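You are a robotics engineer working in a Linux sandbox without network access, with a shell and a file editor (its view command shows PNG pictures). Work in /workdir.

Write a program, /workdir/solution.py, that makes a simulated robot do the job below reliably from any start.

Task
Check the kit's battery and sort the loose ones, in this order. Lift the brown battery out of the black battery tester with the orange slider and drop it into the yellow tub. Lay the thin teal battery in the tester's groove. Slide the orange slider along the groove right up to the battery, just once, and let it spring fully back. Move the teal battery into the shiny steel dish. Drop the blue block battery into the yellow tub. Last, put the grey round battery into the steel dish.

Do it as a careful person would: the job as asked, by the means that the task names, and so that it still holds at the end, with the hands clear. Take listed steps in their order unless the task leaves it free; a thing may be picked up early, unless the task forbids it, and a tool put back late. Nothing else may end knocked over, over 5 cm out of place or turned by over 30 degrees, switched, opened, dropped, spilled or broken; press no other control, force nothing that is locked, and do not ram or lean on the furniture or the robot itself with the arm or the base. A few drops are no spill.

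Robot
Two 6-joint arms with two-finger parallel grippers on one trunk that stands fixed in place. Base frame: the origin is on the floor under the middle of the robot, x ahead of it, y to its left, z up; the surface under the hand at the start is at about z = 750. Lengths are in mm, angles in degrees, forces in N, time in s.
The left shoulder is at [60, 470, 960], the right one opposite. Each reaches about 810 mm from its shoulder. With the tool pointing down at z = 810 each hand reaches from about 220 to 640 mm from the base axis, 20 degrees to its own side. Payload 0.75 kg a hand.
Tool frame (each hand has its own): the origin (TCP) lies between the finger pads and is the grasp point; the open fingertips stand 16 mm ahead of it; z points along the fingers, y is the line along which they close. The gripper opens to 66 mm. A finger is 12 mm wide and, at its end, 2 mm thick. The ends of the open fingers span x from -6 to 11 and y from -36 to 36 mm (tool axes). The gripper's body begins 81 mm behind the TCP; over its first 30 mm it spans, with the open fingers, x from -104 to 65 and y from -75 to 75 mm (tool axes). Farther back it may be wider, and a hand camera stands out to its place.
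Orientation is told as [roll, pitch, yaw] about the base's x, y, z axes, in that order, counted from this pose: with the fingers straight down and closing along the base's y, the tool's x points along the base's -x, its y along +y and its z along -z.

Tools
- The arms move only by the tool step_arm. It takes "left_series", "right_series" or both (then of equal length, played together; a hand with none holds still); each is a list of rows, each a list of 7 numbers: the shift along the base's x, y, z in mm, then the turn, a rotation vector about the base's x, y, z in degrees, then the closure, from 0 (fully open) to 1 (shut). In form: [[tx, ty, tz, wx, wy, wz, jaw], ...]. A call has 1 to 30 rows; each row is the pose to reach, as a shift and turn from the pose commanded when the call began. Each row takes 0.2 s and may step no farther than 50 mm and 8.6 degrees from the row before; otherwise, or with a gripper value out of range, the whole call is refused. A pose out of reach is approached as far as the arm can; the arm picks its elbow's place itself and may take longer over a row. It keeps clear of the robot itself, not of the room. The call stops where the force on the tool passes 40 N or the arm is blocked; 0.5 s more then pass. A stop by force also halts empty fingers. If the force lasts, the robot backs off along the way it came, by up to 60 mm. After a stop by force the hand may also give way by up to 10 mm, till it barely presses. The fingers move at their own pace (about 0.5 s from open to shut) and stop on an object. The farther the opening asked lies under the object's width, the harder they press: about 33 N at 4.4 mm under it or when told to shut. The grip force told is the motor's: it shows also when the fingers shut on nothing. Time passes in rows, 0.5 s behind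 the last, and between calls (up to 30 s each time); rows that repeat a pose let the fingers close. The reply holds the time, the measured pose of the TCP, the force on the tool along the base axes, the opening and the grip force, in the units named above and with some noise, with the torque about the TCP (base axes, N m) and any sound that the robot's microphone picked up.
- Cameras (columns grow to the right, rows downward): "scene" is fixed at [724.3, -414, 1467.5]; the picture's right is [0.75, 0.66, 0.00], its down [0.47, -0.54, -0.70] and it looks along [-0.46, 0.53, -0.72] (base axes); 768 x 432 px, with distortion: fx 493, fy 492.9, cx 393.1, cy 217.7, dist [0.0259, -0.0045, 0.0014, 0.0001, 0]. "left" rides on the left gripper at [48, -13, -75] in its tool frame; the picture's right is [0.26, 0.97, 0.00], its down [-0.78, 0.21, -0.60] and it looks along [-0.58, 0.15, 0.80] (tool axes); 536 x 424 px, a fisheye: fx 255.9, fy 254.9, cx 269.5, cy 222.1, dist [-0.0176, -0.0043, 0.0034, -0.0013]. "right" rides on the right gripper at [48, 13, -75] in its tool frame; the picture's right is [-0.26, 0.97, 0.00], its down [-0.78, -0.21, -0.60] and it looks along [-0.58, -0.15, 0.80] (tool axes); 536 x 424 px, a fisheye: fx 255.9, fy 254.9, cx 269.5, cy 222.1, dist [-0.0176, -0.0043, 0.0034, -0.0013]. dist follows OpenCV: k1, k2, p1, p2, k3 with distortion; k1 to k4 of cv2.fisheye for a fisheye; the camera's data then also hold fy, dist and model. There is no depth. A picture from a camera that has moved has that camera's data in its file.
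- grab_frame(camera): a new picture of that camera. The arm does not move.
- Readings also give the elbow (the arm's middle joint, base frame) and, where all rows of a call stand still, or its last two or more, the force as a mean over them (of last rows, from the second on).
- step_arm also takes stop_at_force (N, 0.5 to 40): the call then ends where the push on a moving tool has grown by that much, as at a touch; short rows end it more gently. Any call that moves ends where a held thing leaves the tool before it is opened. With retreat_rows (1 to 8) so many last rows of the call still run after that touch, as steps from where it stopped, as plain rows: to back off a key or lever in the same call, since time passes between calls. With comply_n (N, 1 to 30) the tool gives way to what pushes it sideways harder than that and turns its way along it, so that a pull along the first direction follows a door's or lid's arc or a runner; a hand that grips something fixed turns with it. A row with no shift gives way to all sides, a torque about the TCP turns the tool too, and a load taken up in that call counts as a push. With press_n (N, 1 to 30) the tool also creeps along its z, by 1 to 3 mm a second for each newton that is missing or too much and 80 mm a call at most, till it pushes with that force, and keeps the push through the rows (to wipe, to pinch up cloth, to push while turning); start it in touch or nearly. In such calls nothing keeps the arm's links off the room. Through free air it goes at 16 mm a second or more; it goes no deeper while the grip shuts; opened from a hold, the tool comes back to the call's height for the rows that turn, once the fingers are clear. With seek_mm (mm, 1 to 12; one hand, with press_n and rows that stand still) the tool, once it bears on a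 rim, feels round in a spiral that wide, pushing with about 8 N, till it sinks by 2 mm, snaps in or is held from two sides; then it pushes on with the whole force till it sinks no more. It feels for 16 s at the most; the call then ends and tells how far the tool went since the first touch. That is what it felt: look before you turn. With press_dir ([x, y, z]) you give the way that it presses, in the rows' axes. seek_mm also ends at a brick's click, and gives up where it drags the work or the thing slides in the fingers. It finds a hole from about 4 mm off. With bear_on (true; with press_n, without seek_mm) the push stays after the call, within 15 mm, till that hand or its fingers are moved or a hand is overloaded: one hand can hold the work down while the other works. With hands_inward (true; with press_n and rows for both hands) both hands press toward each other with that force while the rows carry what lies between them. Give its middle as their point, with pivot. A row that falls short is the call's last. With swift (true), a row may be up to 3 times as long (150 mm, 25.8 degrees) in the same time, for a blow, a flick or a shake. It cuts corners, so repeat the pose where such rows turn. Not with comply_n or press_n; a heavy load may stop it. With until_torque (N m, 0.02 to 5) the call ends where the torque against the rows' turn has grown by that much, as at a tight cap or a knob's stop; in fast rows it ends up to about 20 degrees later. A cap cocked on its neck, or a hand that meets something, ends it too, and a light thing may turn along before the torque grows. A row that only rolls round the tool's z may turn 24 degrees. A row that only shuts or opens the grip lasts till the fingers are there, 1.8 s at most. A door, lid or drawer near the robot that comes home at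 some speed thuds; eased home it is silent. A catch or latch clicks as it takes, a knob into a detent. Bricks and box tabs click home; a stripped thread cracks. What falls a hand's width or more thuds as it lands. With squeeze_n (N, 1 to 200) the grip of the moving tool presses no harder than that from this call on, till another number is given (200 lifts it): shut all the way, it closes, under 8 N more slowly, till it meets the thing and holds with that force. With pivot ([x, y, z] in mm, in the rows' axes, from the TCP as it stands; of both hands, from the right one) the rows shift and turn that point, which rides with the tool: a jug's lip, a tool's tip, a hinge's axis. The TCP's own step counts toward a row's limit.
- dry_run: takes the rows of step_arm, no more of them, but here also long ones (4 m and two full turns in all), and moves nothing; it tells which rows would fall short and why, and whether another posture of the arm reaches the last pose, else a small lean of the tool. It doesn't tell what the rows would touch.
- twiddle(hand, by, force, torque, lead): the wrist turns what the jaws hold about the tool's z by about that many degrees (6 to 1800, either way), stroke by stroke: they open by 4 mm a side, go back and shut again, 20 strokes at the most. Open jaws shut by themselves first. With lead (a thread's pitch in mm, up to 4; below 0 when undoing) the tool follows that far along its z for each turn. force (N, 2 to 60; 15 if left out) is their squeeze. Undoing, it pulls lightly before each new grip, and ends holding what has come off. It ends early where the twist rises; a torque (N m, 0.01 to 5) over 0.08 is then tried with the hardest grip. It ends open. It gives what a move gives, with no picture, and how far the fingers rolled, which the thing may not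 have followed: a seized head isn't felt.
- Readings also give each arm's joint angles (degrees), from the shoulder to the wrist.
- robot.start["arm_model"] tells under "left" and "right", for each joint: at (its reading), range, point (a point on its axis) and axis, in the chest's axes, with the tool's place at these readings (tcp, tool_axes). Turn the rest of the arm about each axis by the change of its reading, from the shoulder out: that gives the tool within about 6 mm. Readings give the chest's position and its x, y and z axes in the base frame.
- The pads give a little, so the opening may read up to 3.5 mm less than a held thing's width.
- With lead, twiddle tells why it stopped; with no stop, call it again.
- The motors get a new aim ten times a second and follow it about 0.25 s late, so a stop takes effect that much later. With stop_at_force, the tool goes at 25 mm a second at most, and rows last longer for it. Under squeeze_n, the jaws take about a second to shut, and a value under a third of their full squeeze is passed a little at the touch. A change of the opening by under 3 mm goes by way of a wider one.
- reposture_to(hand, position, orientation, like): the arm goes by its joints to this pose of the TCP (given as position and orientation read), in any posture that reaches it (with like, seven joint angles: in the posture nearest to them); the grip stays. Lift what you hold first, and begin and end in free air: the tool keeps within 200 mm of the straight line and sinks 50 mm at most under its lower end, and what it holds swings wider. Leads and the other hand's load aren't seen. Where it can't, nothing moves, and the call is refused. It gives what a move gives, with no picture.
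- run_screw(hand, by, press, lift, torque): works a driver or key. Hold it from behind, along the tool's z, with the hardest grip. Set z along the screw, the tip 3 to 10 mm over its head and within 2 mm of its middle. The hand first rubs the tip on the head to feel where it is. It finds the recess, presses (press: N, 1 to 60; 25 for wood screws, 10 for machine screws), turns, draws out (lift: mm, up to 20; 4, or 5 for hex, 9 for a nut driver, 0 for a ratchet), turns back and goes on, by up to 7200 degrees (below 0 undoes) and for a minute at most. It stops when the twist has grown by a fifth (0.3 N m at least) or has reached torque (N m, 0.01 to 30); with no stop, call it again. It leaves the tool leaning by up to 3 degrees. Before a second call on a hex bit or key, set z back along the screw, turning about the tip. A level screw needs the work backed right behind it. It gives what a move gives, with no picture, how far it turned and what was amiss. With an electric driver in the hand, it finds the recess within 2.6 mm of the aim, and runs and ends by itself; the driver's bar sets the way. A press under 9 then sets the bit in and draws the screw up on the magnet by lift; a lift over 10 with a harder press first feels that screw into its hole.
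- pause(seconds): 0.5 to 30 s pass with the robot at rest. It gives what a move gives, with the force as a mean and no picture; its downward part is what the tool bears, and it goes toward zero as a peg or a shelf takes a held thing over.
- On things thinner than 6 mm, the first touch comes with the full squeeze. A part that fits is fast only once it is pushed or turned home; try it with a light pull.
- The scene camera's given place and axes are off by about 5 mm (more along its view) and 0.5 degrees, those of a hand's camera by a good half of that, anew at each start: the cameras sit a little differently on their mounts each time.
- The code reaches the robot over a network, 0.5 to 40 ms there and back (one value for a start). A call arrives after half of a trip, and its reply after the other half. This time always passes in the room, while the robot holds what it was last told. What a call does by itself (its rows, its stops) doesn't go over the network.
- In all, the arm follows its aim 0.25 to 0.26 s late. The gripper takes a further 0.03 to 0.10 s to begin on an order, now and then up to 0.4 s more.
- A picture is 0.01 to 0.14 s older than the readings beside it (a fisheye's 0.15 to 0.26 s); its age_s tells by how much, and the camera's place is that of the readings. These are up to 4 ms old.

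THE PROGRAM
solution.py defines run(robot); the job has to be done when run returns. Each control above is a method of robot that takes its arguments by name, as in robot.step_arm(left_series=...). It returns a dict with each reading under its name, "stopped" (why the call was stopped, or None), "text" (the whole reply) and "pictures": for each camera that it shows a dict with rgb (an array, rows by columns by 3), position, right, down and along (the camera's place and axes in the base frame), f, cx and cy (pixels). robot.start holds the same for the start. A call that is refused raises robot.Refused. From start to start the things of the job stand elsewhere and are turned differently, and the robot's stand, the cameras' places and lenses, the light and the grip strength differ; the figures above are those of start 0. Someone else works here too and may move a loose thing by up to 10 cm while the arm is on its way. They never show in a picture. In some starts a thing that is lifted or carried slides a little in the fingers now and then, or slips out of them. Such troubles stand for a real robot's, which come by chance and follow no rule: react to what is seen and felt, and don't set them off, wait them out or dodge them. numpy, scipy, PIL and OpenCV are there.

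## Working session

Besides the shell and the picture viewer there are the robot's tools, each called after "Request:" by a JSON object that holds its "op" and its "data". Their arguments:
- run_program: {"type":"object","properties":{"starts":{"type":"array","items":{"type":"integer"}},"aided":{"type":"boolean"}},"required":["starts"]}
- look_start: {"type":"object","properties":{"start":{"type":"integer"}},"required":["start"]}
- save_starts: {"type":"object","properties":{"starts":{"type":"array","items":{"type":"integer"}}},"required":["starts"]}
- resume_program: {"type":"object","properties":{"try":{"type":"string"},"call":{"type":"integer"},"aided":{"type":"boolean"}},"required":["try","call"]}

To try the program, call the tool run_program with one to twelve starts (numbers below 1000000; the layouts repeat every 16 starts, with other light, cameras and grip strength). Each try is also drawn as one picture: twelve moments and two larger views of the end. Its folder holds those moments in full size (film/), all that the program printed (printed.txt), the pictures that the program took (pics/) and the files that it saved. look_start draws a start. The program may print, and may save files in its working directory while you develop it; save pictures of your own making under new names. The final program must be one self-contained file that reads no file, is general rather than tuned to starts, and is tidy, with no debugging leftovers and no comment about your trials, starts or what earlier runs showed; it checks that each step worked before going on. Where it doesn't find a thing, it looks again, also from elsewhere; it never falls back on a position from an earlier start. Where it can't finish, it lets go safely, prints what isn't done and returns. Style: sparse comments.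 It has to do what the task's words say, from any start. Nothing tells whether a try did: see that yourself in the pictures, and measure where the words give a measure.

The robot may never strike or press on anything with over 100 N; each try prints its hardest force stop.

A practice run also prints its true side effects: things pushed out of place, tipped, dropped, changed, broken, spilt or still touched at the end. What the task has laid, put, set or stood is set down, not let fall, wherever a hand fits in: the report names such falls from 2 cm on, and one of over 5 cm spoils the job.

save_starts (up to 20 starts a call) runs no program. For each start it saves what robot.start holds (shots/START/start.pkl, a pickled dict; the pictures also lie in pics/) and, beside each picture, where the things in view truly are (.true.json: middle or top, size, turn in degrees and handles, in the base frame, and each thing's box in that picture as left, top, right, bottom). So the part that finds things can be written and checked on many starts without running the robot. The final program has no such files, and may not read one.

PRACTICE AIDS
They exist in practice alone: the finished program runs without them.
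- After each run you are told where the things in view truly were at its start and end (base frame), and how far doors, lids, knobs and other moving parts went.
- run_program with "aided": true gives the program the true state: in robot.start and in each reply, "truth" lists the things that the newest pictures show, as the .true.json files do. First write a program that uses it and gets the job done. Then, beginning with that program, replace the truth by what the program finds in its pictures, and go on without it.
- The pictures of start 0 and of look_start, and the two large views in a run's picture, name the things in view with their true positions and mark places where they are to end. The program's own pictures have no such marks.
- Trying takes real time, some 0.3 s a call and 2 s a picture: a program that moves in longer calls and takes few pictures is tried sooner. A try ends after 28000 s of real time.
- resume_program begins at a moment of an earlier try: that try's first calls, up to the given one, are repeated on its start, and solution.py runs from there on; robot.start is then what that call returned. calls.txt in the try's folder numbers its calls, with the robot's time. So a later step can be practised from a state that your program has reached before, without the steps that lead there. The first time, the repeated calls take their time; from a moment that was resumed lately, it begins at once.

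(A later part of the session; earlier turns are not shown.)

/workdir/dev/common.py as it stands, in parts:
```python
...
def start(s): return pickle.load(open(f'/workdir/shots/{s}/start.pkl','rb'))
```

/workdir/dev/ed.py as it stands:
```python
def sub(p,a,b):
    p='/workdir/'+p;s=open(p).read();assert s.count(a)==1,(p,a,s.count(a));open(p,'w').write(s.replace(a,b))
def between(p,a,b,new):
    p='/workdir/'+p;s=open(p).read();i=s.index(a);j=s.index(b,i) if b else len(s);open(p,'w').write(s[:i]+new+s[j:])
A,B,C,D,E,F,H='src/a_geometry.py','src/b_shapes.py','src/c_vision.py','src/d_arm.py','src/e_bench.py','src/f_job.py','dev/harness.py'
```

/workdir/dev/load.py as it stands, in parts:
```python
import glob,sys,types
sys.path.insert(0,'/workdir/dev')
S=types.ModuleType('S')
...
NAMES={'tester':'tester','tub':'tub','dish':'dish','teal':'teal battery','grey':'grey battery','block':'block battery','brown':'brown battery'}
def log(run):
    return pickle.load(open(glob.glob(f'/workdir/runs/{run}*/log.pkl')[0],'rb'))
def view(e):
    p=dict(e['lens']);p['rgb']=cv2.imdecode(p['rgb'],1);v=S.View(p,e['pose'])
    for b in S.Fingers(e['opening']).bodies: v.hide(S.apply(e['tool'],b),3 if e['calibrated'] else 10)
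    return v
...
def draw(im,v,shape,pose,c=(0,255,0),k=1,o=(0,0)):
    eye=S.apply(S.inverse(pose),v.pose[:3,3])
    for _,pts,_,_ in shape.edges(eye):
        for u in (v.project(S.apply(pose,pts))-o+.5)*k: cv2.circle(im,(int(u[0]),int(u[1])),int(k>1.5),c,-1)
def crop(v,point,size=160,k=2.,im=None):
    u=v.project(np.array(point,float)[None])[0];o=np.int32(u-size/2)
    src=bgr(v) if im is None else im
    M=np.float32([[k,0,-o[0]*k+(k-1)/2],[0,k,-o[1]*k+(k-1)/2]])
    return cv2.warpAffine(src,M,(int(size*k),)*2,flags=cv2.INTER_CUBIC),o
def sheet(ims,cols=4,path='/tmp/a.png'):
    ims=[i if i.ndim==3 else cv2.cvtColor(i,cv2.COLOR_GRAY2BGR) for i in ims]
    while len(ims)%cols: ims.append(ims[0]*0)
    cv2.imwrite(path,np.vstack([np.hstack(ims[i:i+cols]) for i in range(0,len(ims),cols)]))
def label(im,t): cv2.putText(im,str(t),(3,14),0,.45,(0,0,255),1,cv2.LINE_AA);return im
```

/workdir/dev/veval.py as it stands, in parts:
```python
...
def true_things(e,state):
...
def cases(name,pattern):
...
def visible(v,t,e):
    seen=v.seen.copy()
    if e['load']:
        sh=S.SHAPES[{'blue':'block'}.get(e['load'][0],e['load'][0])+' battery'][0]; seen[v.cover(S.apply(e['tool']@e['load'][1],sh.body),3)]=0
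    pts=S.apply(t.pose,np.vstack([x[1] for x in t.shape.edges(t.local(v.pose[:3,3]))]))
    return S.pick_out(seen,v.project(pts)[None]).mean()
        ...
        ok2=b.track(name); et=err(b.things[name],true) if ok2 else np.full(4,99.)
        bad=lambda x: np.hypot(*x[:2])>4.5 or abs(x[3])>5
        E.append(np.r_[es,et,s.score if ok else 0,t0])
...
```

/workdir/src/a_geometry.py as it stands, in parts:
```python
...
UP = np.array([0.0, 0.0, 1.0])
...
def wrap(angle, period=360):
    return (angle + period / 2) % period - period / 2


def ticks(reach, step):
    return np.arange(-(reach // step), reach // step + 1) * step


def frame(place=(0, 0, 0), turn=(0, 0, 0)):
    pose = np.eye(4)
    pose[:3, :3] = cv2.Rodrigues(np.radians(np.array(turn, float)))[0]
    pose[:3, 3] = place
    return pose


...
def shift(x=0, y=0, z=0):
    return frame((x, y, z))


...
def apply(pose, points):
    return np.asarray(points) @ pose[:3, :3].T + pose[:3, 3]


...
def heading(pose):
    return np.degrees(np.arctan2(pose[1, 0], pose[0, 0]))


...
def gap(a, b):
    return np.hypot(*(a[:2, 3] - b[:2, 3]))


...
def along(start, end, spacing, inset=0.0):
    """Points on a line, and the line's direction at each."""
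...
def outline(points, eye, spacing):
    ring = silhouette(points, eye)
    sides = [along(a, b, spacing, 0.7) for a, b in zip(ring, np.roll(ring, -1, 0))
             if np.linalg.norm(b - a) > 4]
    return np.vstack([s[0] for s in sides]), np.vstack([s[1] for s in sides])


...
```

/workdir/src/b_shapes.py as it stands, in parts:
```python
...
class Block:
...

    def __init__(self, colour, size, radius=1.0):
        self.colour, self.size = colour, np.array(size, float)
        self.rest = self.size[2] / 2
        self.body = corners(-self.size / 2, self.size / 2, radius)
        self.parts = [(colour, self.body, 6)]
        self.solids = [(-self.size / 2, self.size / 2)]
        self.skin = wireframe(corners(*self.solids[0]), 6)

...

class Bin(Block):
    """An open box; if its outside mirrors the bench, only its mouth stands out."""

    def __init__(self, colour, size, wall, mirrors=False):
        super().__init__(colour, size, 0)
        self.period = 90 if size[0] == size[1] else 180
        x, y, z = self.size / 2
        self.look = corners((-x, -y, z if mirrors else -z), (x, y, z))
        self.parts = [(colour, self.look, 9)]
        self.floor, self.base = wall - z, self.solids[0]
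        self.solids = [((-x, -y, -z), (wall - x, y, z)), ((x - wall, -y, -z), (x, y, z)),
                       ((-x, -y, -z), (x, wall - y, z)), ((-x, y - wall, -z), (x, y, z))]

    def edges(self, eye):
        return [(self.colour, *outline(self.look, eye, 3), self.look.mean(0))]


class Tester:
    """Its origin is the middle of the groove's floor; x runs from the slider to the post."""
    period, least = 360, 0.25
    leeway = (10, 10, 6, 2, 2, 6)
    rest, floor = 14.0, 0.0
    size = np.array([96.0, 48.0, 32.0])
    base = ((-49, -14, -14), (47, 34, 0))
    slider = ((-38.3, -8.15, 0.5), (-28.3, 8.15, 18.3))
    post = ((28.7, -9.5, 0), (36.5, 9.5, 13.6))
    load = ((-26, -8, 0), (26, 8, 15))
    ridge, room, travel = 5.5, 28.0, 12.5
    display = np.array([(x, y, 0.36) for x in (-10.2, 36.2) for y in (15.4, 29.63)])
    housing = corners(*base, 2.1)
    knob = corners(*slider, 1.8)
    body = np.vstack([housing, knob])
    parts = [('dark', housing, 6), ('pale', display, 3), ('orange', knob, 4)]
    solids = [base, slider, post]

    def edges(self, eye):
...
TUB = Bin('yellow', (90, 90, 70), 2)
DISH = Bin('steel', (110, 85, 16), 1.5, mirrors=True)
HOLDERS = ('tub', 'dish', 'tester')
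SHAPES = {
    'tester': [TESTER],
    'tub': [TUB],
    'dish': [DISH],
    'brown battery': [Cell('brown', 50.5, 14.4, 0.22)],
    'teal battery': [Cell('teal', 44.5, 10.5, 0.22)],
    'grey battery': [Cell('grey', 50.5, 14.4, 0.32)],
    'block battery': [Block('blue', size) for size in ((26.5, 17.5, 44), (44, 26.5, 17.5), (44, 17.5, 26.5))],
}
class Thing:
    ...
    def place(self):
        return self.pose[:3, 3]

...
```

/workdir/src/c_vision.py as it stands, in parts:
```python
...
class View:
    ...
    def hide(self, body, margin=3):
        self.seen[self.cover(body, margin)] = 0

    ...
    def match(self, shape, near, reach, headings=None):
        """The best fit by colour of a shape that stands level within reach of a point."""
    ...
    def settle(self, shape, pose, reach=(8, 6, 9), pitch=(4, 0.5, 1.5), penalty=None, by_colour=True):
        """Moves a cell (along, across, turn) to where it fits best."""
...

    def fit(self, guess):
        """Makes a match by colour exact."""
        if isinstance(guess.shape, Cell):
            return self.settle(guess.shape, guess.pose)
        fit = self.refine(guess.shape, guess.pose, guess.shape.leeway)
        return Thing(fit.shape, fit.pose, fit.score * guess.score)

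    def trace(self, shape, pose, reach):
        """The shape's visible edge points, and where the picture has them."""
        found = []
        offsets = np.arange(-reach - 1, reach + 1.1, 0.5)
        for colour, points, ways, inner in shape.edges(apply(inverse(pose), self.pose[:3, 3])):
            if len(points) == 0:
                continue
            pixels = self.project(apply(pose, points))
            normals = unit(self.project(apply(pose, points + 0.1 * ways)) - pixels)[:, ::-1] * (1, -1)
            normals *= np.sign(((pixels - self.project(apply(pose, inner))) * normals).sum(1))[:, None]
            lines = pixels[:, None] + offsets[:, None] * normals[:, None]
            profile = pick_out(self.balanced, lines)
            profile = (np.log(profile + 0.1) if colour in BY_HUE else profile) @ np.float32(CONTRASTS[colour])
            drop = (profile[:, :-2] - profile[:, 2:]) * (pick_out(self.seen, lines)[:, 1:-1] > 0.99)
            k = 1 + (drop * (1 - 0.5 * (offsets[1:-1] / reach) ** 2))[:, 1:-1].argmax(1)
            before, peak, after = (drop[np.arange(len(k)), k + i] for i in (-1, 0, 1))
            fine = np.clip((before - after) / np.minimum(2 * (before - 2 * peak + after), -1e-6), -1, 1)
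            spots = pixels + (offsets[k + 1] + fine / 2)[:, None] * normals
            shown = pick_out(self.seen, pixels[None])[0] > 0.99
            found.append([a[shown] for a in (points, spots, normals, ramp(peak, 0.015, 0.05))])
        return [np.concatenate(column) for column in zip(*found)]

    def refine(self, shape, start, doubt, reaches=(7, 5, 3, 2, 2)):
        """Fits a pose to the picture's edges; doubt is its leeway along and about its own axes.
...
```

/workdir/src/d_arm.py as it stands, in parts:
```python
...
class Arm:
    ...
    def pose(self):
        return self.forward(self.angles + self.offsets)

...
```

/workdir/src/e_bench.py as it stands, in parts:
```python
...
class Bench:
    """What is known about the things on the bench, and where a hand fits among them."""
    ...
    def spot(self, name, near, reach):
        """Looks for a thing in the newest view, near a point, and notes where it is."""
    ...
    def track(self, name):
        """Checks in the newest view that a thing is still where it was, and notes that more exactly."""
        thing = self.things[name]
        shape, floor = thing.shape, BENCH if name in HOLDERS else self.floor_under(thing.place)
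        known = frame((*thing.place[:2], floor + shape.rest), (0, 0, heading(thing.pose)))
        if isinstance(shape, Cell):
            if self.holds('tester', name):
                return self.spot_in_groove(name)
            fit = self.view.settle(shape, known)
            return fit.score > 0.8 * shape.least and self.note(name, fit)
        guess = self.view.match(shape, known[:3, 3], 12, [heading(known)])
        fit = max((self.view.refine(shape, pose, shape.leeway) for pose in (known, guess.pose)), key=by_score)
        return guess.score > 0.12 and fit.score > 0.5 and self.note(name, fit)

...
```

View /tmp/dish.png

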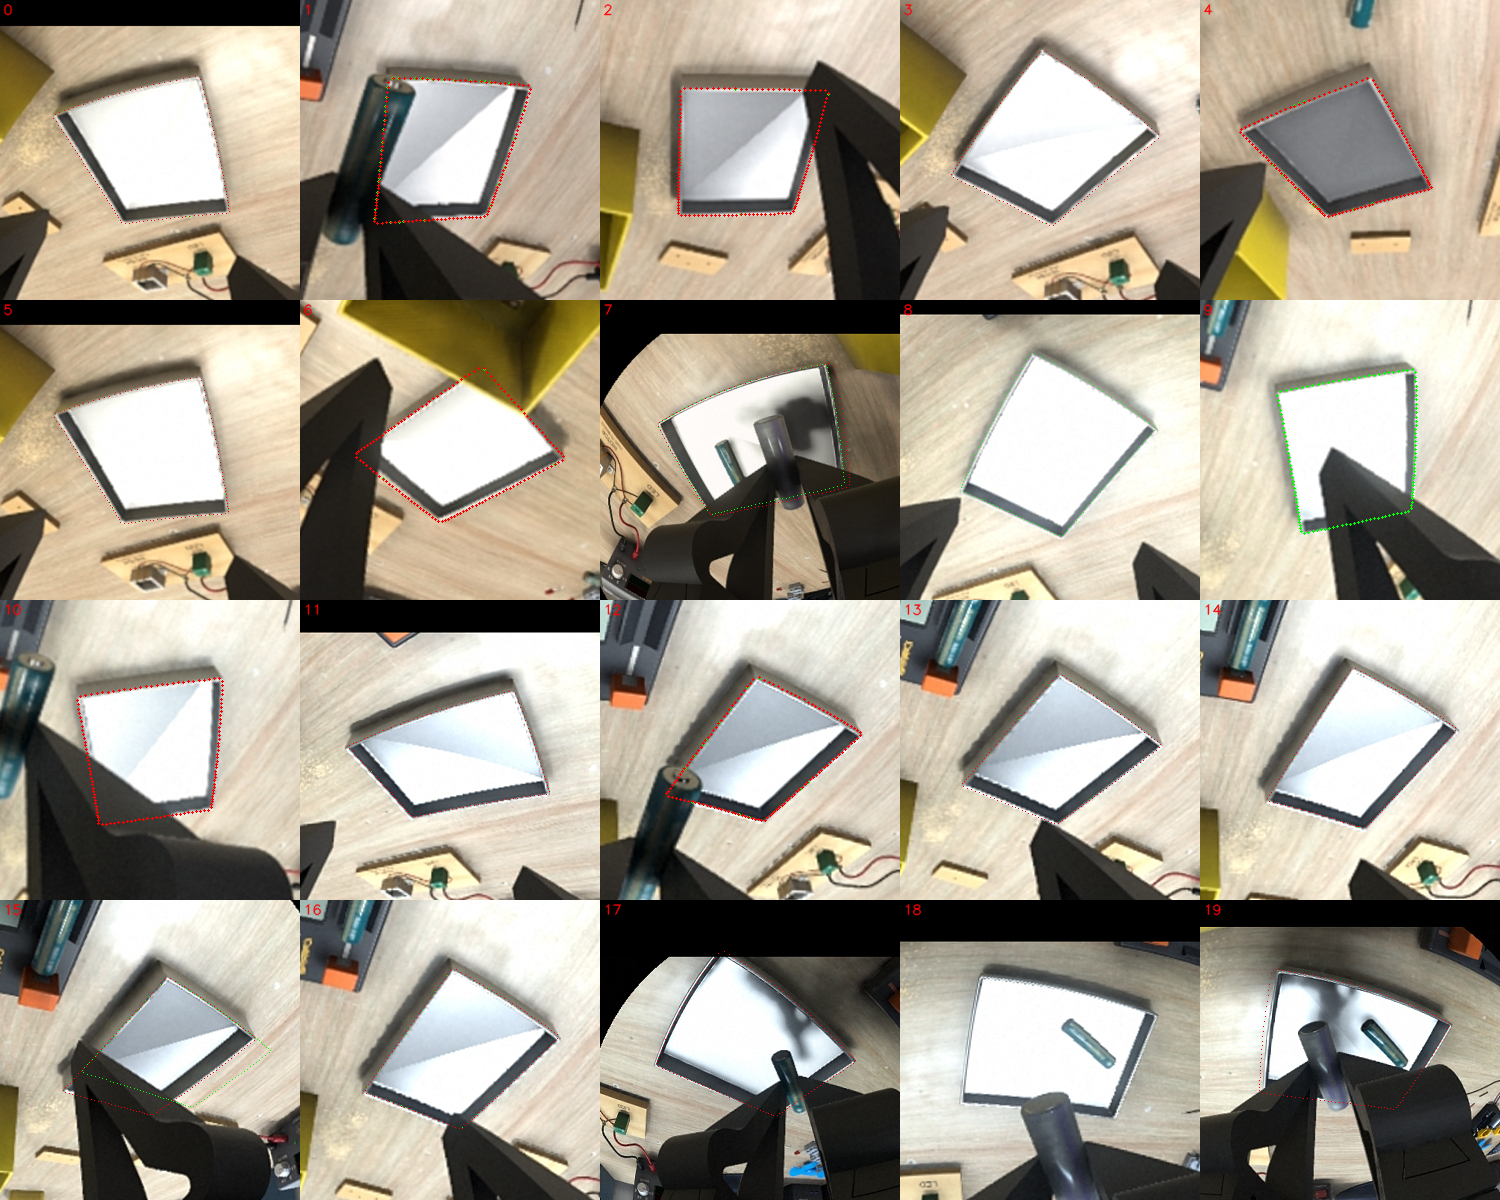

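```bash
cd /workdir; cat > /tmp/e.py <<'EOF'
import sys; sys.path.insert(0,'/workdir/dev')
from ed import *
between(B,'class Bin(Block):','class Tester:','''class Bin(Block):
    """An open box."""

    def __init__(self, colour, size, wall):
        super().__init__(colour, size, 0)
        self.period = 90 if size[0] == size[1] else 180
        x, y, z = self.size / 2
        self.parts = [(colour, self.body, 9)]
        self.wall, self.floor, self.base = wall, wall - z, self.solids[0]
        self.solids = [((-x, -y, -z), (wall - x, y, z)), ((x - wall, -y, -z), (x, y, z)),
                       ((-x, -y, -z), (x, wall - y, z)), ((-x, y - wall, -z), (x, y, z))]

    def edges(self, eye):
        return [(self.colour, *outline(self.body, eye, 3), np.zeros(3))]


class Dish(Bin):
    """Its outside mirrors the bench, so only its mouth has a colour; its rim outshines the walls."""

    def __init__(self, colour, size, wall):
        super().__init__(colour, size, wall)
        self.parts = [(colour, self.body[self.body[:, 2] > 0], 9)]

    def edges(self, eye):
        found, half = [], self.size / 2
        for axis, sign in itertools.product((0, 1), (-1, 1)):
            out, across = sign * np.eye(3)[axis], (half - 2) * np.eye(3)[1 - axis]
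            outer_wall = (eye @ out - half[axis]) / eye[2]
            colour = 'pale' if outer_wall > 0.08 else 'dark' if outer_wall < -0.12 else self.colour
            middle = half * UP + (half[axis] - self.wall * (colour == 'dark')) * out
            found.append((colour, *along(middle - across, middle + across, 3), half * UP))
        return found


''')
sub(B,"Bin('steel', (110, 85, 16), 1.5, mirrors=True)","Dish('steel', (110, 85, 16), 1.5)")
sub(B,"margin\n\n\n\ndef","margin\n\n\ndef")
EOF
python3 /tmp/e.py; VIS=0.45 python3 dev/veval.py dish '014*,015*,018*' 0
```

```text
spot n 186 miss 3 wrong 5 mean [ 1.  -1.5 -1.7 -0. ] sd [2.7 3.3 1.4 1. ] max [10.3 12.6  5.1  2.2]
track n 186 miss 1 wrong 0 mean [ 1.  -1.6 -1.6 -0. ] sd [2.9 3.1 1.4 1.1] max [13.3  8.   5.7  3.7]
scores [0.26, 0.41, 0.54, 0.67] time 0.72
```

```bash
cd /workdir; sed -i "s/bad=lambda x: np.hypot(\*x\[:2\])>4.5/bad=lambda x: np.hypot(*x[:2])>float(__import__('os').environ.get('TOL',4.5))/" dev/veval.py; TOL=9.5 VIS=0.45 python3 dev/veval.py dish '014*,015*,018*' 15
```

```text
0 015s2 106 d269 a20 spot [ 10.5 -14.   -0.3 -89.3] 0.27 track [-1.8 -1.7  0.   0.7]
1 015s4 87 d196 a25 spot [ 10.9 -19.8  -0.9 -89.8] 0.45 track [-1.5 -7.4 -0.4  0.4]
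2 015s4 118 d125 a26 spot [99. 99. 99. 99.] 0.00 track [ 3.  -1.5 -2.2  0.2]
3 015s4 196 d133 a16 spot [99. 99. 99. 99.] 0.00 track [99. 99. 99. 99.]
4 015s5 30 d275 a9 spot [ 9.7 -2.1 -1.5 -1.1] 0.67 track [ 9.6 -2.1 -1.5 -1. ]
5 015s5 53 d265 a20 spot [99. 99. 99. 99.] 0.00 track [13.3 -2.1 -5.7 -1.6]
6 015s5 134 d125 a29 spot [ 9.5 -1.6 -0.8 -1.1] 0.77 track [ 9.5 -1.6 -0.7 -1.1]
7 015s5 219 d206 a31 spot [10.1 -1.4 -3.6 -1. ] 0.41 track [10.1 -1.4 -3.6 -1. ]
8 015s5 229 d212 a24 spot [10.3 -1.2 -4.8 -1.2] 0.62 track [10.3 -1.2 -4.8 -1.1]
9 015s6 71 d273 a19 spot [  7.3 -12.1   2.5  89.4] 0.63 track [-0.2 -0.7 -1.6 -1. ]
10 018s11 115 d119 a19 spot [-2.1 12.6 -0.9 -0.9] 0.26 track [-2.  -3.9 -1.1 -0.6]
11 018s3 106 d264 a40 spot [-11.6   6.4  -2.5  88.1] 0.68 track [ 1.  -1.6 -0.3 -2.9]
12 018s9 88 d221 a34 spot [ -9.5  12.7   0.2 -90. ] 0.39 track [ 2.5  0.7 -0.4  0.1]
spot n 186 miss 3 wrong 5 mean [ 1.  -1.5 -1.7 -0. ] sd [2.7 3.3 1.4 1. ] max [10.3 12.6  5.1  2.2]
track n 186 miss 1 wrong 0 mean [ 1.  -1.6 -1.6 -0. ] sd [2.9 3.1 1.4 1.1] max [13.3  8.   5.7  3.7]
scores [0.26, 0.41, 0.54, 0.67] time 0.67
```

View /tmp/dish.png

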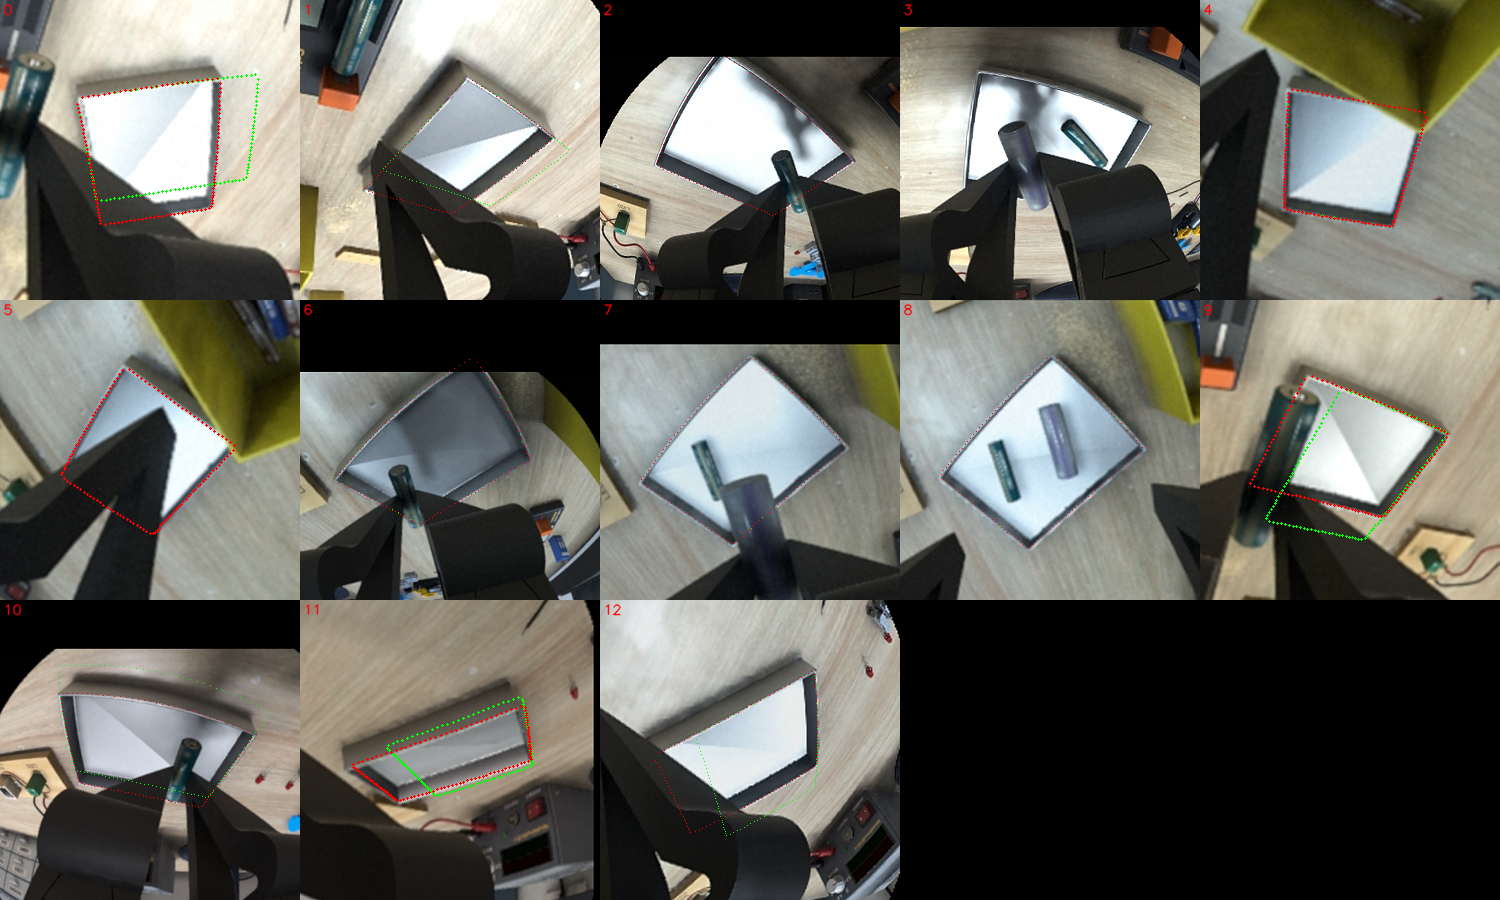

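```bash
cd /workdir; cat > dev/holder.py <<'EOF'
"""track scores for true and displaced holders"""
from veval import *
name=NAMES[sys.argv[1]]; rng=np.random.default_rng(0); P=[];N=[]
def scores(v,shape,known):
    guess=v.match(shape,known[:3,3],12,[S.heading(known)])
    fit=max((v.refine(shape,p,shape.leeway) for p in (known,guess.pose)),key=S.by_score)
    return guess.score,fit.score,fit
for r,e,state,dist,ang in cases(name,sys.argv[2]):
    v=view(e); true=state[name]; vis=visible(v,true,e)
    if vis<0.4: continue
    if e['load']:
        sh=S.SHAPES[{'blue':'block'}.get(e['load'][0],e['load'][0])+' battery'][0]; v.hide(S.apply(e['tool']@e['load'][1],sh.body),5)
    g,f,fit=scores(v,true.shape,true.pose@S.frame(np.r_[rng.uniform(-3,3,2),0],(0,0,rng.uniform(-2,2))))
    P.append((g,f,vis))
    if g<0.25 or f<0.7: print('weak',r,e['n'],'%.2f %.2f vis %.2f d%.0f'%(g,f,vis,dist))
    for k in range(3):
        a=rng.uniform(0,7); d=rng.uniform(18,60)
        g,f,fit2=scores(v,true.shape,fit.pose@S.shift(d*np.cos(a),d*np.sin(a)))
        if S.gap(fit2.pose,fit.pose)>6: N.append((g,f,vis))
P,N=np.array(P),np.array(N); np.set_printoptions(precision=2)
print('pos',np.percentile(P,[0,2,5,25,50],axis=0).T); print('neg',len(N),np.percentile(N,[50,90,95,99,100],axis=0).T)
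EOF
python3 dev/holder.py dish '014*,015*,018*'
```

```text
weak 015s0 121 0.90 0.68 vis 0.65 d120
weak 015s4 118 0.20 0.89 vis 0.58 d125
weak 015s4 196 0.45 0.63 vis 0.45 d133
weak 015s5 53 0.35 0.68 vis 0.70 d265
weak 015s5 219 0.67 0.69 vis 0.85 d206
weak 015s5 222 0.38 0.51 vis 0.50 d128
weak 015s6 88 0.18 0.91 vis 0.42 d205
weak 018s12 209 0.36 0.49 vis 0.43 d133
pos [[0.18 0.35 0.39 0.63 0.79]
 [0.49 0.68 0.75 0.86 0.96]
 [0.41 0.43 0.47 0.61 0.82]]
neg 489 [[0.28 0.5  0.55 0.68 0.79]
 [0.32 0.52 0.56 0.7  0.95]
 [0.81 1.   1.   1.   1.  ]]
```

```bash
cd /workdir; cat > /tmp/e.py <<'EOF'
import sys; sys.path.insert(0,'/workdir/dev')
from ed import *
between(C,'    def fit(self, guess):','    def trace(','''    def fit(self, guess):
        """Makes a match by colour exact; as a box may be half hidden, it is also tried crosswise."""
        shape = guess.shape
        if isinstance(shape, Cell):
            return self.settle(shape, guess.pose)
        crosswise = self.match(shape, guess.place, shape.size[0] / 3, heading(guess.pose) + 90 + ticks(8, 4))
        fits = [(self.refine(shape, start.pose, shape.leeway), start.score) for start in (guess, crosswise)]
        fit, tint = max(fits, key=lambda pair: pair[0].score ** 3 * pair[1])
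        return Thing(shape, fit.pose, fit.score * tint)

''')
sub(E,"guess.score > 0.12 and fit.score > 0.5 and","guess.score > 0.12 and fit.score > 0.55 and")
EOF
python3 /tmp/e.py; TOL=11 VIS=0.45 python3 dev/veval.py dish '014*,015*,018*' 15; TOL=9 python3 dev/veval.py block '014*,015*,018*' 15;  python3 dev/holder.py tub '014*,015*,018*'; python3 dev/holder.py tester '014*,015*,018*'
```

```text
0 015s4 118 d125 a26 spot [99. 99. 99. 99.] 0.00 track [ 3.  -1.5 -2.2  0.2]
1 015s4 196 d133 a16 spot [99. 99. 99. 99.] 0.00 track [99. 99. 99. 99.]
2 015s5 53 d265 a20 spot [99. 99. 99. 99.] 0.00 track [13.3 -2.1 -5.7 -1.6]
3 018s11 115 d119 a19 spot [-2.1 12.6 -0.9 -0.9] 0.26 track [-2.  -3.9 -1.1 -0.6]
4 018s3 106 d264 a40 spot [-11.6   6.4  -2.5  88.1] 0.68 track [ 1.  -1.6 -0.3 -2.9]
spot n 186 miss 3 wrong 1 mean [ 1.  -1.5 -1.7 -0. ] sd [2.7 3.3 1.4 1. ] max [10.3 12.6  5.1  2.2]
track n 186 miss 1 wrong 0 mean [ 1.  -1.6 -1.6 -0. ] sd [2.9 3.1 1.4 1.1] max [13.3  8.   5.7  3.7]
scores [0.26, 0.42, 0.54, 0.67] time 0.75
0 014s1 149 d191 a26 spot [-0.4 -3.7 -2.5  9.3] 0.32 track [ 0.1 -2.9 -3.5  8.5]
1 014s1 154 d123 a14 spot [99. 99. 99. 99.] 0.00 track [ 1.1 -2.3 -5.   1.7]
2 015s2 120 d206 a31 spot [-2.8 -1.8 -2.8  7.6] 0.40 track [-2.9 -1.8 -3.1  7.4]
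3 015s2 124 d126 a17 spot [-3.3 -1.9 -2.8  6.7] 0.26 track [-3.5 -2.  -3.2  6. ]
4 015s3 33 d227 a26 spot [-12.3  -2.4  -4.7  15.7] 0.71 track [-13.   -3.4  -5.5  13.1]
5 015s3 43 d231 a27 spot [-10.5  -0.9  -0.7  20.6] 0.63 track [-11.2  -1.9  -1.9  18.2]
6 015s3 133 d110 a22 spot [-10.8  -0.2  -3.7  -1.3] 0.71 track [-9.8 -0.1 -2.8 -3.7]
7 015s5 25 d196 a26 spot [ 9.3  2.8 -4.   0.1] 0.59 track [ 9.4  2.8 -4.  -0. ]
8 015s5 32 d230 a28 spot [  5.6   8.9  -0.7 -16.6] 0.55 track [  5.1   9.5  -1.4 -15. ]
9 015s5 102 d235 a32 spot [  5.3  10.   -1.9 -13.9] 0.57 track [ 4.  11.5 -3.9 -7.7]
10 015s5 117 d231 a30 spot [  5.4   8.6  -2.1 -13.3] 0.54 track [  4.7   9.3  -3.6 -11.4]
11 015s5 144 d178 a30 spot [ 9.8  2.7 -3.7 -0.3] 0.57 track [ 9.8  2.7 -3.6 -0.3]
12 015s5 149 d116 a21 spot [10.6  3.2 -3.7  0. ] 0.55 track [10.1  3.4 -3.   2.6]
13 015s6 25 d209 a20 spot [ 0.6  1.2 -2.2 10. ] 0.36 track [ 0.6  1.2 -2.4  9.8]
14 015s6 32 d233 a29 spot [-5.4  6.2 -4.5 -3.2] 0.78 track [-2.2  6.2 -1.3 -7.8]
spot n 51 miss 3 wrong 2 mean [ 0.5  0.7 -3.9  1. ] sd [5.2 3.3 1.2 6.2] max [12.3 10.   6.4 16.6]
track n 51 miss 0 wrong 0 mean [-0.1  0.4 -3.8  2. ] sd [5.4 3.5 1.2 6.4] max [13.  11.5  6.6 18.2]
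scores [0.26, 0.3, 0.43, 0.55] time 2.35
weak 015s3 143 0.42 0.63 vis 0.53 d137
weak 018s12 77 0.17 0.62 vis 0.41 d268
weak 018s12 94 0.43 0.50 vis 0.48 d225
weak 018s12 96 0.43 0.57 vis 0.48 d242
pos [[0.17 0.34 0.4  0.65 0.77]
 [0.5  0.68 0.87 0.96 0.99]
 [0.41 0.41 0.42 0.57 0.72]]
neg 383 [[0.26 0.47 0.54 0.61 0.69]
 [0.31 0.57 0.67 0.87 0.99]
 [0.7  0.97 1.   1.   1.  ]]
weak 015s0 131 0.34 0.70 vis 0.41 d243
weak 018s10 180 0.19 1.00 vis 0.49 d259
weak 018s10 187 0.22 1.00 vis 0.44 d259
weak 018s10 194 0.21 1.00 vis 0.45 d260
weak 018s10 201 0.22 1.00 vis 0.47 d258
weak 018s10 208 0.21 1.00 vis 0.45 d259
weak 018s10 222 0.21 1.00 vis 0.48 d259
pos [[0.19 0.23 0.33 0.5  0.64]
 [0.7  0.88 0.9  0.98 1.  ]
 [0.4  0.45 0.51 0.76 0.95]]
neg 691 [[0.12 0.26 0.31 0.42 0.47]
 [0.29 0.56 0.65 0.81 0.86]
 [0.95 1.   1.   1.   1.  ]]
```

View /tmp/block.png

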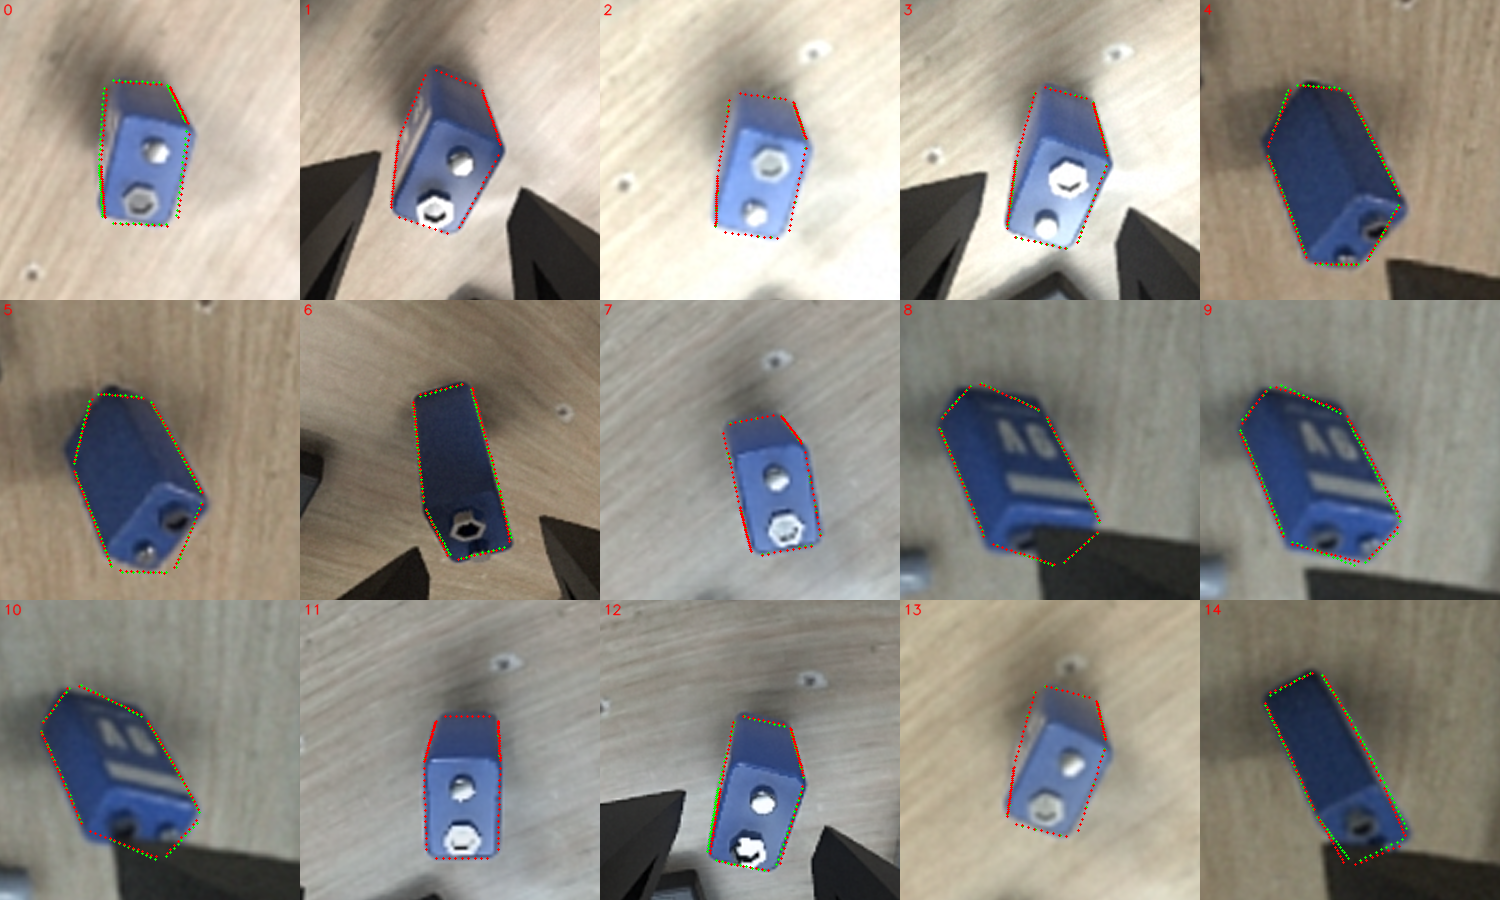

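```bash
cd /workdir; cat > dev/blk.py <<'EOF'
from veval import *
C=[]
for r,e,state,dist,ang in cases('block battery','014*,015*,018*'):
    v=view(e); t=state['block battery']
    if visible(v,t,e)>0.8 and t.place[2]>770: C.append((v,t,dist))
print(len(C),[x for x in e['truth'] if 'block' in x['name']])
for size,rad in [((26.5,17.5,44),1),((26.5,17.5,44),2.5),((26.5,17.5,45.5),2.5),((26,17,45),2),((25.5,16.5,45),1),((25.5,16.5,45),2.5),((26,16.5,46),2.5),((26.5,17.5,46),3.5)]:
  for colour in ('blue',):
    sh=S.Block(colour,size,rad); E=[]
    for v,t,dist in C:
        g=v.match(sh,np.r_[t.place[:2],750+sh.rest],14); f=v.refine(sh,g.pose,sh.leeway)
        E.append((S.wrap(S.heading(g.pose)-S.heading(t.pose),180),S.wrap(S.heading(f.pose)-S.heading(t.pose),180),f.place[2]-750-sh.rest,g.score,f.score))
    E=np.array(E); print(size,rad,'yaw rms guess %.1f fit %.1f max %.0f z %.1f'%(np.sqrt((E[:,0]**2).mean()),np.sqrt((E[:,1]**2).mean()),np.abs(E[:,1]).max(),E[:,2].mean()),'tint %.2f %.2f edge %.2f %.2f'%(E[:,3].min(),E[:,3].mean(),E[:,4].min(),E[:,4].mean()))
EOF
python3 dev/blk.py
```

```text
51 [{'name': 'block battery', 'centre': [262.0, 175.0, 774.0], 'size': [26.0, 18.0, 48.0], 'yaw': 45.0, 'tilt': 0, 'foot_top_z': [750.0, 798.0]}]
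(26.5, 17.5, 44) 1 yaw rms guess 10.8 fit 7.6 max 21 z -2.6 tint 0.31 0.59 edge 0.51 0.82
(26.5, 17.5, 44) 2.5 yaw rms guess 8.6 fit 5.4 max 15 z -1.1 tint 0.32 0.61 edge 0.55 0.86
(26.5, 17.5, 45.5) 2.5 yaw rms guess 9.7 fit 5.6 max 15 z -1.8 tint 0.31 0.60 edge 0.57 0.86
(26, 17, 45) 2 yaw rms guess 8.3 fit 4.5 max 13 z -0.8 tint 0.32 0.61 edge 0.58 0.88
(25.5, 16.5, 45) 1 yaw rms guess 9.1 fit 4.3 max 13 z -0.9 tint 0.31 0.61 edge 0.59 0.87
(25.5, 16.5, 45) 2.5 yaw rms guess 5.2 fit 2.4 max 6 z 0.9 tint 0.33 0.63 edge 0.58 0.88
(26, 16.5, 46) 2.5 yaw rms guess 6.9 fit 3.0 max 9 z -0.2 tint 0.32 0.62 edge 0.60 0.89
(26.5, 17.5, 46) 3.5 yaw rms guess 8.4 fit 4.3 max 11 z -1.0 tint 0.32 0.61 edge 0.60 0.88
```

```bash
cd /workdir; cat > /tmp/e.py <<'EOF'
import sys; sys.path.insert(0,'/workdir/dev')
from ed import *
sub(B,"""    'block battery': [Block('blue', size) for size in ((26.5, 17.5, 44), (44, 26.5, 17.5), (44, 17.5, 26.5))],""",
"""    'block battery': [Block('blue', size, 2.5) for size in ((25.6, 16.6, 45.4), (45.4, 25.6, 16.6), (45.4, 16.6, 25.6))],""")
sub(B,"def __init__(self, colour, size, radius=1.0):","def __init__(self, colour, size, radius=0.0):")
sub(B,"super().__init__(colour, size, 0)","super().__init__(colour, size)")
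EOF
python3 /tmp/e.py; cat > dev/neg.py <<'EOF'
"""false positives of spot: python3 dev/neg.py NAME globs every"""
from veval import *
name=NAMES[sys.argv[1]]; out=[]; k=0
for sh in S.SHAPES[name]: sh.least=0.05
for r in sorted(set(sum((glob.glob('/workdir/runs/'+p) for p in sys.argv[2].split(',')),[]))):
    L=pickle.load(open(r+'/log.pkl','rb')); state={}
    for e in L['views']:
        true_things(e,state); k+=1
        if k%int(sys.argv[3]) or e['load'] or not e['calibrated'] or e['tool'][2,3]<850: continue
        v=view(e); b=S.Bench(); b.view=v
        b.things={k2:S.Thing(S.SHAPES[k2][i],p) for k2,(i,p) in e['things'].items() if k2 in S.HOLDERS and k2!=name}
        near=e['tool'][:3,3]+e['tool'][:3,2]*110
        if b.spot(name,near,130):
            t=b.things[name]; true=state.get(name)
            if true is None or S.gap(t.pose,true.pose)>25: out.append((t.score,r.split('/')[-1],e['n'],v,t))
out.sort(key=lambda x:-x[0]); ims=[]
for s,r,n,v,t in out[:10]:
    print('%.2f'%s,r,n,t.place); im,o=crop(v,t.place,120,2.5); draw(im,v,t.shape,t.pose,(0,255,0),2.5,o); ims.append(label(im,'%.2f'%s))
if ims: sheet(ims,5,'/tmp/neg.png')
EOF
python3 dev/neg.py block '014*,015*,018*' 3
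```

```text
0.20 018_start12 32 [ 326.1 -192.   773.8]
0.20 015_start4 30 [ 383.  -192.5  772.5]
0.15 015_start2 27 [324.6 -82.6 759.8]
0.12 015_start5 30 [ 339.1 -142.9  773.3]
0.12 015_start6 30 [ 325.5 -131.5  761.7]
0.10 018_start11 179 [ 368.6 -135.8  757.1]
0.08 018_start7 60 [647.5 179.  773.4]
0.07 018_start11 55 [614.9 254.4 772.4]
```

```bash
cd /workdir; python3 dev/neg.py dish '014*,015*,018*' 3; python3 dev/neg.py grey '014*,015*,018*' 4
```

```text
0.21 015_start3 249 [334.1  54.8 755.9]
0.20 015_start5 144 [347.5  71.1 753.4]
0.18 018_start3 33 [346.8  54.  761.8]
0.17 018_start10 33 [339.2  57.  760.7]
0.17 015_start3 33 [346.5  54.2 762. ]
0.17 015_start0 26 [328.6  62.3 760.1]
0.16 018_start10 25 [319.7  66.5 761.4]
0.16 015_start5 179 [392.   71.2 757.1]
0.15 014_start0 108 [351.3  57.3 754.9]
0.14 015_start3 83 [340.   65.7 758.4]
0.25 018_start3 33 [375.7  67.2 771.2]
0.20 015_start3 25 [368.8  70.  771.2]
0.20 014_start0 28 [520.9 -77.4 757.2]
0.19 015_start0 28 [521.  -78.6 757.2]
0.18 014_start1 84 [358.6 102.5 771.2]
0.17 015_start5 83 [368.2 101.2 771.2]
0.16 015_start4 27 [491.7 -81.7 757.2]
0.16 018_start3 126 [304.1 133.5 757.2]
0.16 015_start4 55 [639.2 103.8 757.2]
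0.16 018_start10 33 [267.8 211.1 757.2]
```

```bash
cd /workdir; for s in 3 7 9 10 11 12; do echo == $s; sed -n '/> push_slider/,/< push_slider/p' runs/018_start$s/trace.txt | grep -E 'TEXT|shut|hand_on|slider_off|track tester' | cut -c1-130 | tail -8; done; ls runs/018_start11
```

```text
== 3
 158.8 #92     shut 14.8
 158.8 #93     track tester = True <[376.1  56.7 763.6] [89.  0. -0.]>0.99 err [-1.9 -3.3 -0.4] -0 [0.1s]
 158.8 #93     hand_on_tester = -36.86  [0.1s]
 161.8 #94   TEXT heard: click
 161.8 #95     track tester = True <[376.4  61.6 763.5] [89.  0. -0.]>0.92 err [-1.6 -3.4 -0.5] -0 [0.1s]
 161.8 #95     hand_on_tester = -24.08  [0.1s]
 168.4 #100    track tester = True <[376.3  61.4 764.2] [89.  0. -0.]>1.00 err [-1.7 -3.6  0.2] -0 [0.1s]
 168.4 #100    slider_offset = -1.00  [0.0s]
== 7
 159.1 #92     shut 14.9
 159.1 #93     track tester = True <[381.8  59.6 763.1] [91.  0. -0.]>0.95 err [ 2.8 -1.4 -0.9] -1 [0.1s]
 159.1 #93     hand_on_tester = -37.07  [0.1s]
 162.2 #94   TEXT heard: click
 162.2 #95     track tester = True <[382.6  64.  764.1] [91.  0. -0.]>0.91 err [ 2.6 -1.   0.1] -0 [0.1s]
 162.2 #95     hand_on_tester = -24.44  [0.1s]
 169.6 #100    track tester = True <[382.7  64.6 763.8] [91.  0. -0.]>1.00 err [ 2.7 -1.4 -0.2] -0 [0.1s]
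 169.6 #100    slider_offset = -1.00  [0.0s]
== 9
 158.1 #91     shut 14.9
 158.1 #92     track tester = True <[372.5  58.1 763.6] [90.  0. -0.]>0.97 err [-1.5 -1.9 -0.4] -0 [0.1s]
 158.1 #92     hand_on_tester = -35.34  [0.1s]
 161.2 #93   TEXT heard: click
 161.2 #94     track tester = True <[372.5  62.5 763.7] [90.  0. -0.]>0.91 err [-1.5 -2.5 -0.3] 0 [0.1s]
 161.2 #94     hand_on_tester = -22.60  [0.1s]
 167.8 #99     track tester = True <[372.6  61.9 763.6] [90.  0. -0.]>0.99 err [-1.4 -3.1 -0.4] 0 [0.1s]
 167.8 #99     slider_offset = -1.00  [0.0s]
== 10
 158.8 #91     shut 14.9
 158.8 #92     track tester = True <[374.7  60.7 762.9] [88.  0. -0.]>0.96 err [-4.3 -0.3 -1.1] -2 [0.1s]
 158.8 #92     hand_on_tester = -35.57  [0.1s]
 161.8 #93   TEXT heard: click
 161.8 #94     track tester = True <[375.1  64.9 763.6] [88.  0. -0.]>0.90 err [-3.9 -0.1 -0.4] -2 [0.1s]
 161.8 #94     hand_on_tester = -23.04  [0.1s]
 168.4 #99     track tester = True <[375.1  64.9 763.7] [88.  0. -0.]>0.99 err [-3.9 -0.1 -0.3] -2 [0.1s]
 168.4 #99     slider_offset = -1.00  [0.0s]
== 11
 148.8 #90   TEXT heard: click
 148.8 #91     track tester = True <[376.7 118.3 763.9] [90.  0. -0.]>0.87 err [ 1.7 -8.7 -0.1] -0 [0.1s]
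 148.8 #91     hand_on_tester = -29.55  [0.1s]
 151.1 #92   TEXT heard: click
 151.1 #93     track tester = True <[378.4 124.5 763.6] [90.  0. -0.]>0.90 err [ 2.4 -1.5 -0.4] -0 [0.1s]
 151.1 #93     hand_on_tester = -24.24  [0.1s]
 157.6 #98     track tester = True <[378.8 124.3 763.5] [90.  0. -0.]>0.93 err [ 2.8 -1.7 -0.5] -0 [0.1s]
 157.6 #98     slider_offset = -1.00  [0.0s]
== 12
 164.1 #93     shut 15.1
 164.1 #94     track tester = True <[369.6  10.  764.1] [88.  0. -0.]>1.00 err [-3.4 -2.   0.1] -2 [0.1s]
 164.1 #94     hand_on_tester = -33.99  [0.1s]
 167.1 #95   TEXT heard: click
 167.1 #96     track tester = True <[369.7  14.1 763.8] [88.  0. -0.]>0.90 err [-3.3 -1.9 -0.2] -2 [0.1s]
 167.1 #96     hand_on_tester = -21.23  [0.1s]
 173.8 #101    track tester = True <[370.5  15.  764. ] [88.  0. -0.]>0.97 err [-2.5 -2.  -0. ] -2 [0.1s]
 173.8 #101    slider_offset = -1.00  [0.0s]
calls.txt
film
film.png
log.pkl
pics
printed.txt
solution.py
trace.txt
```

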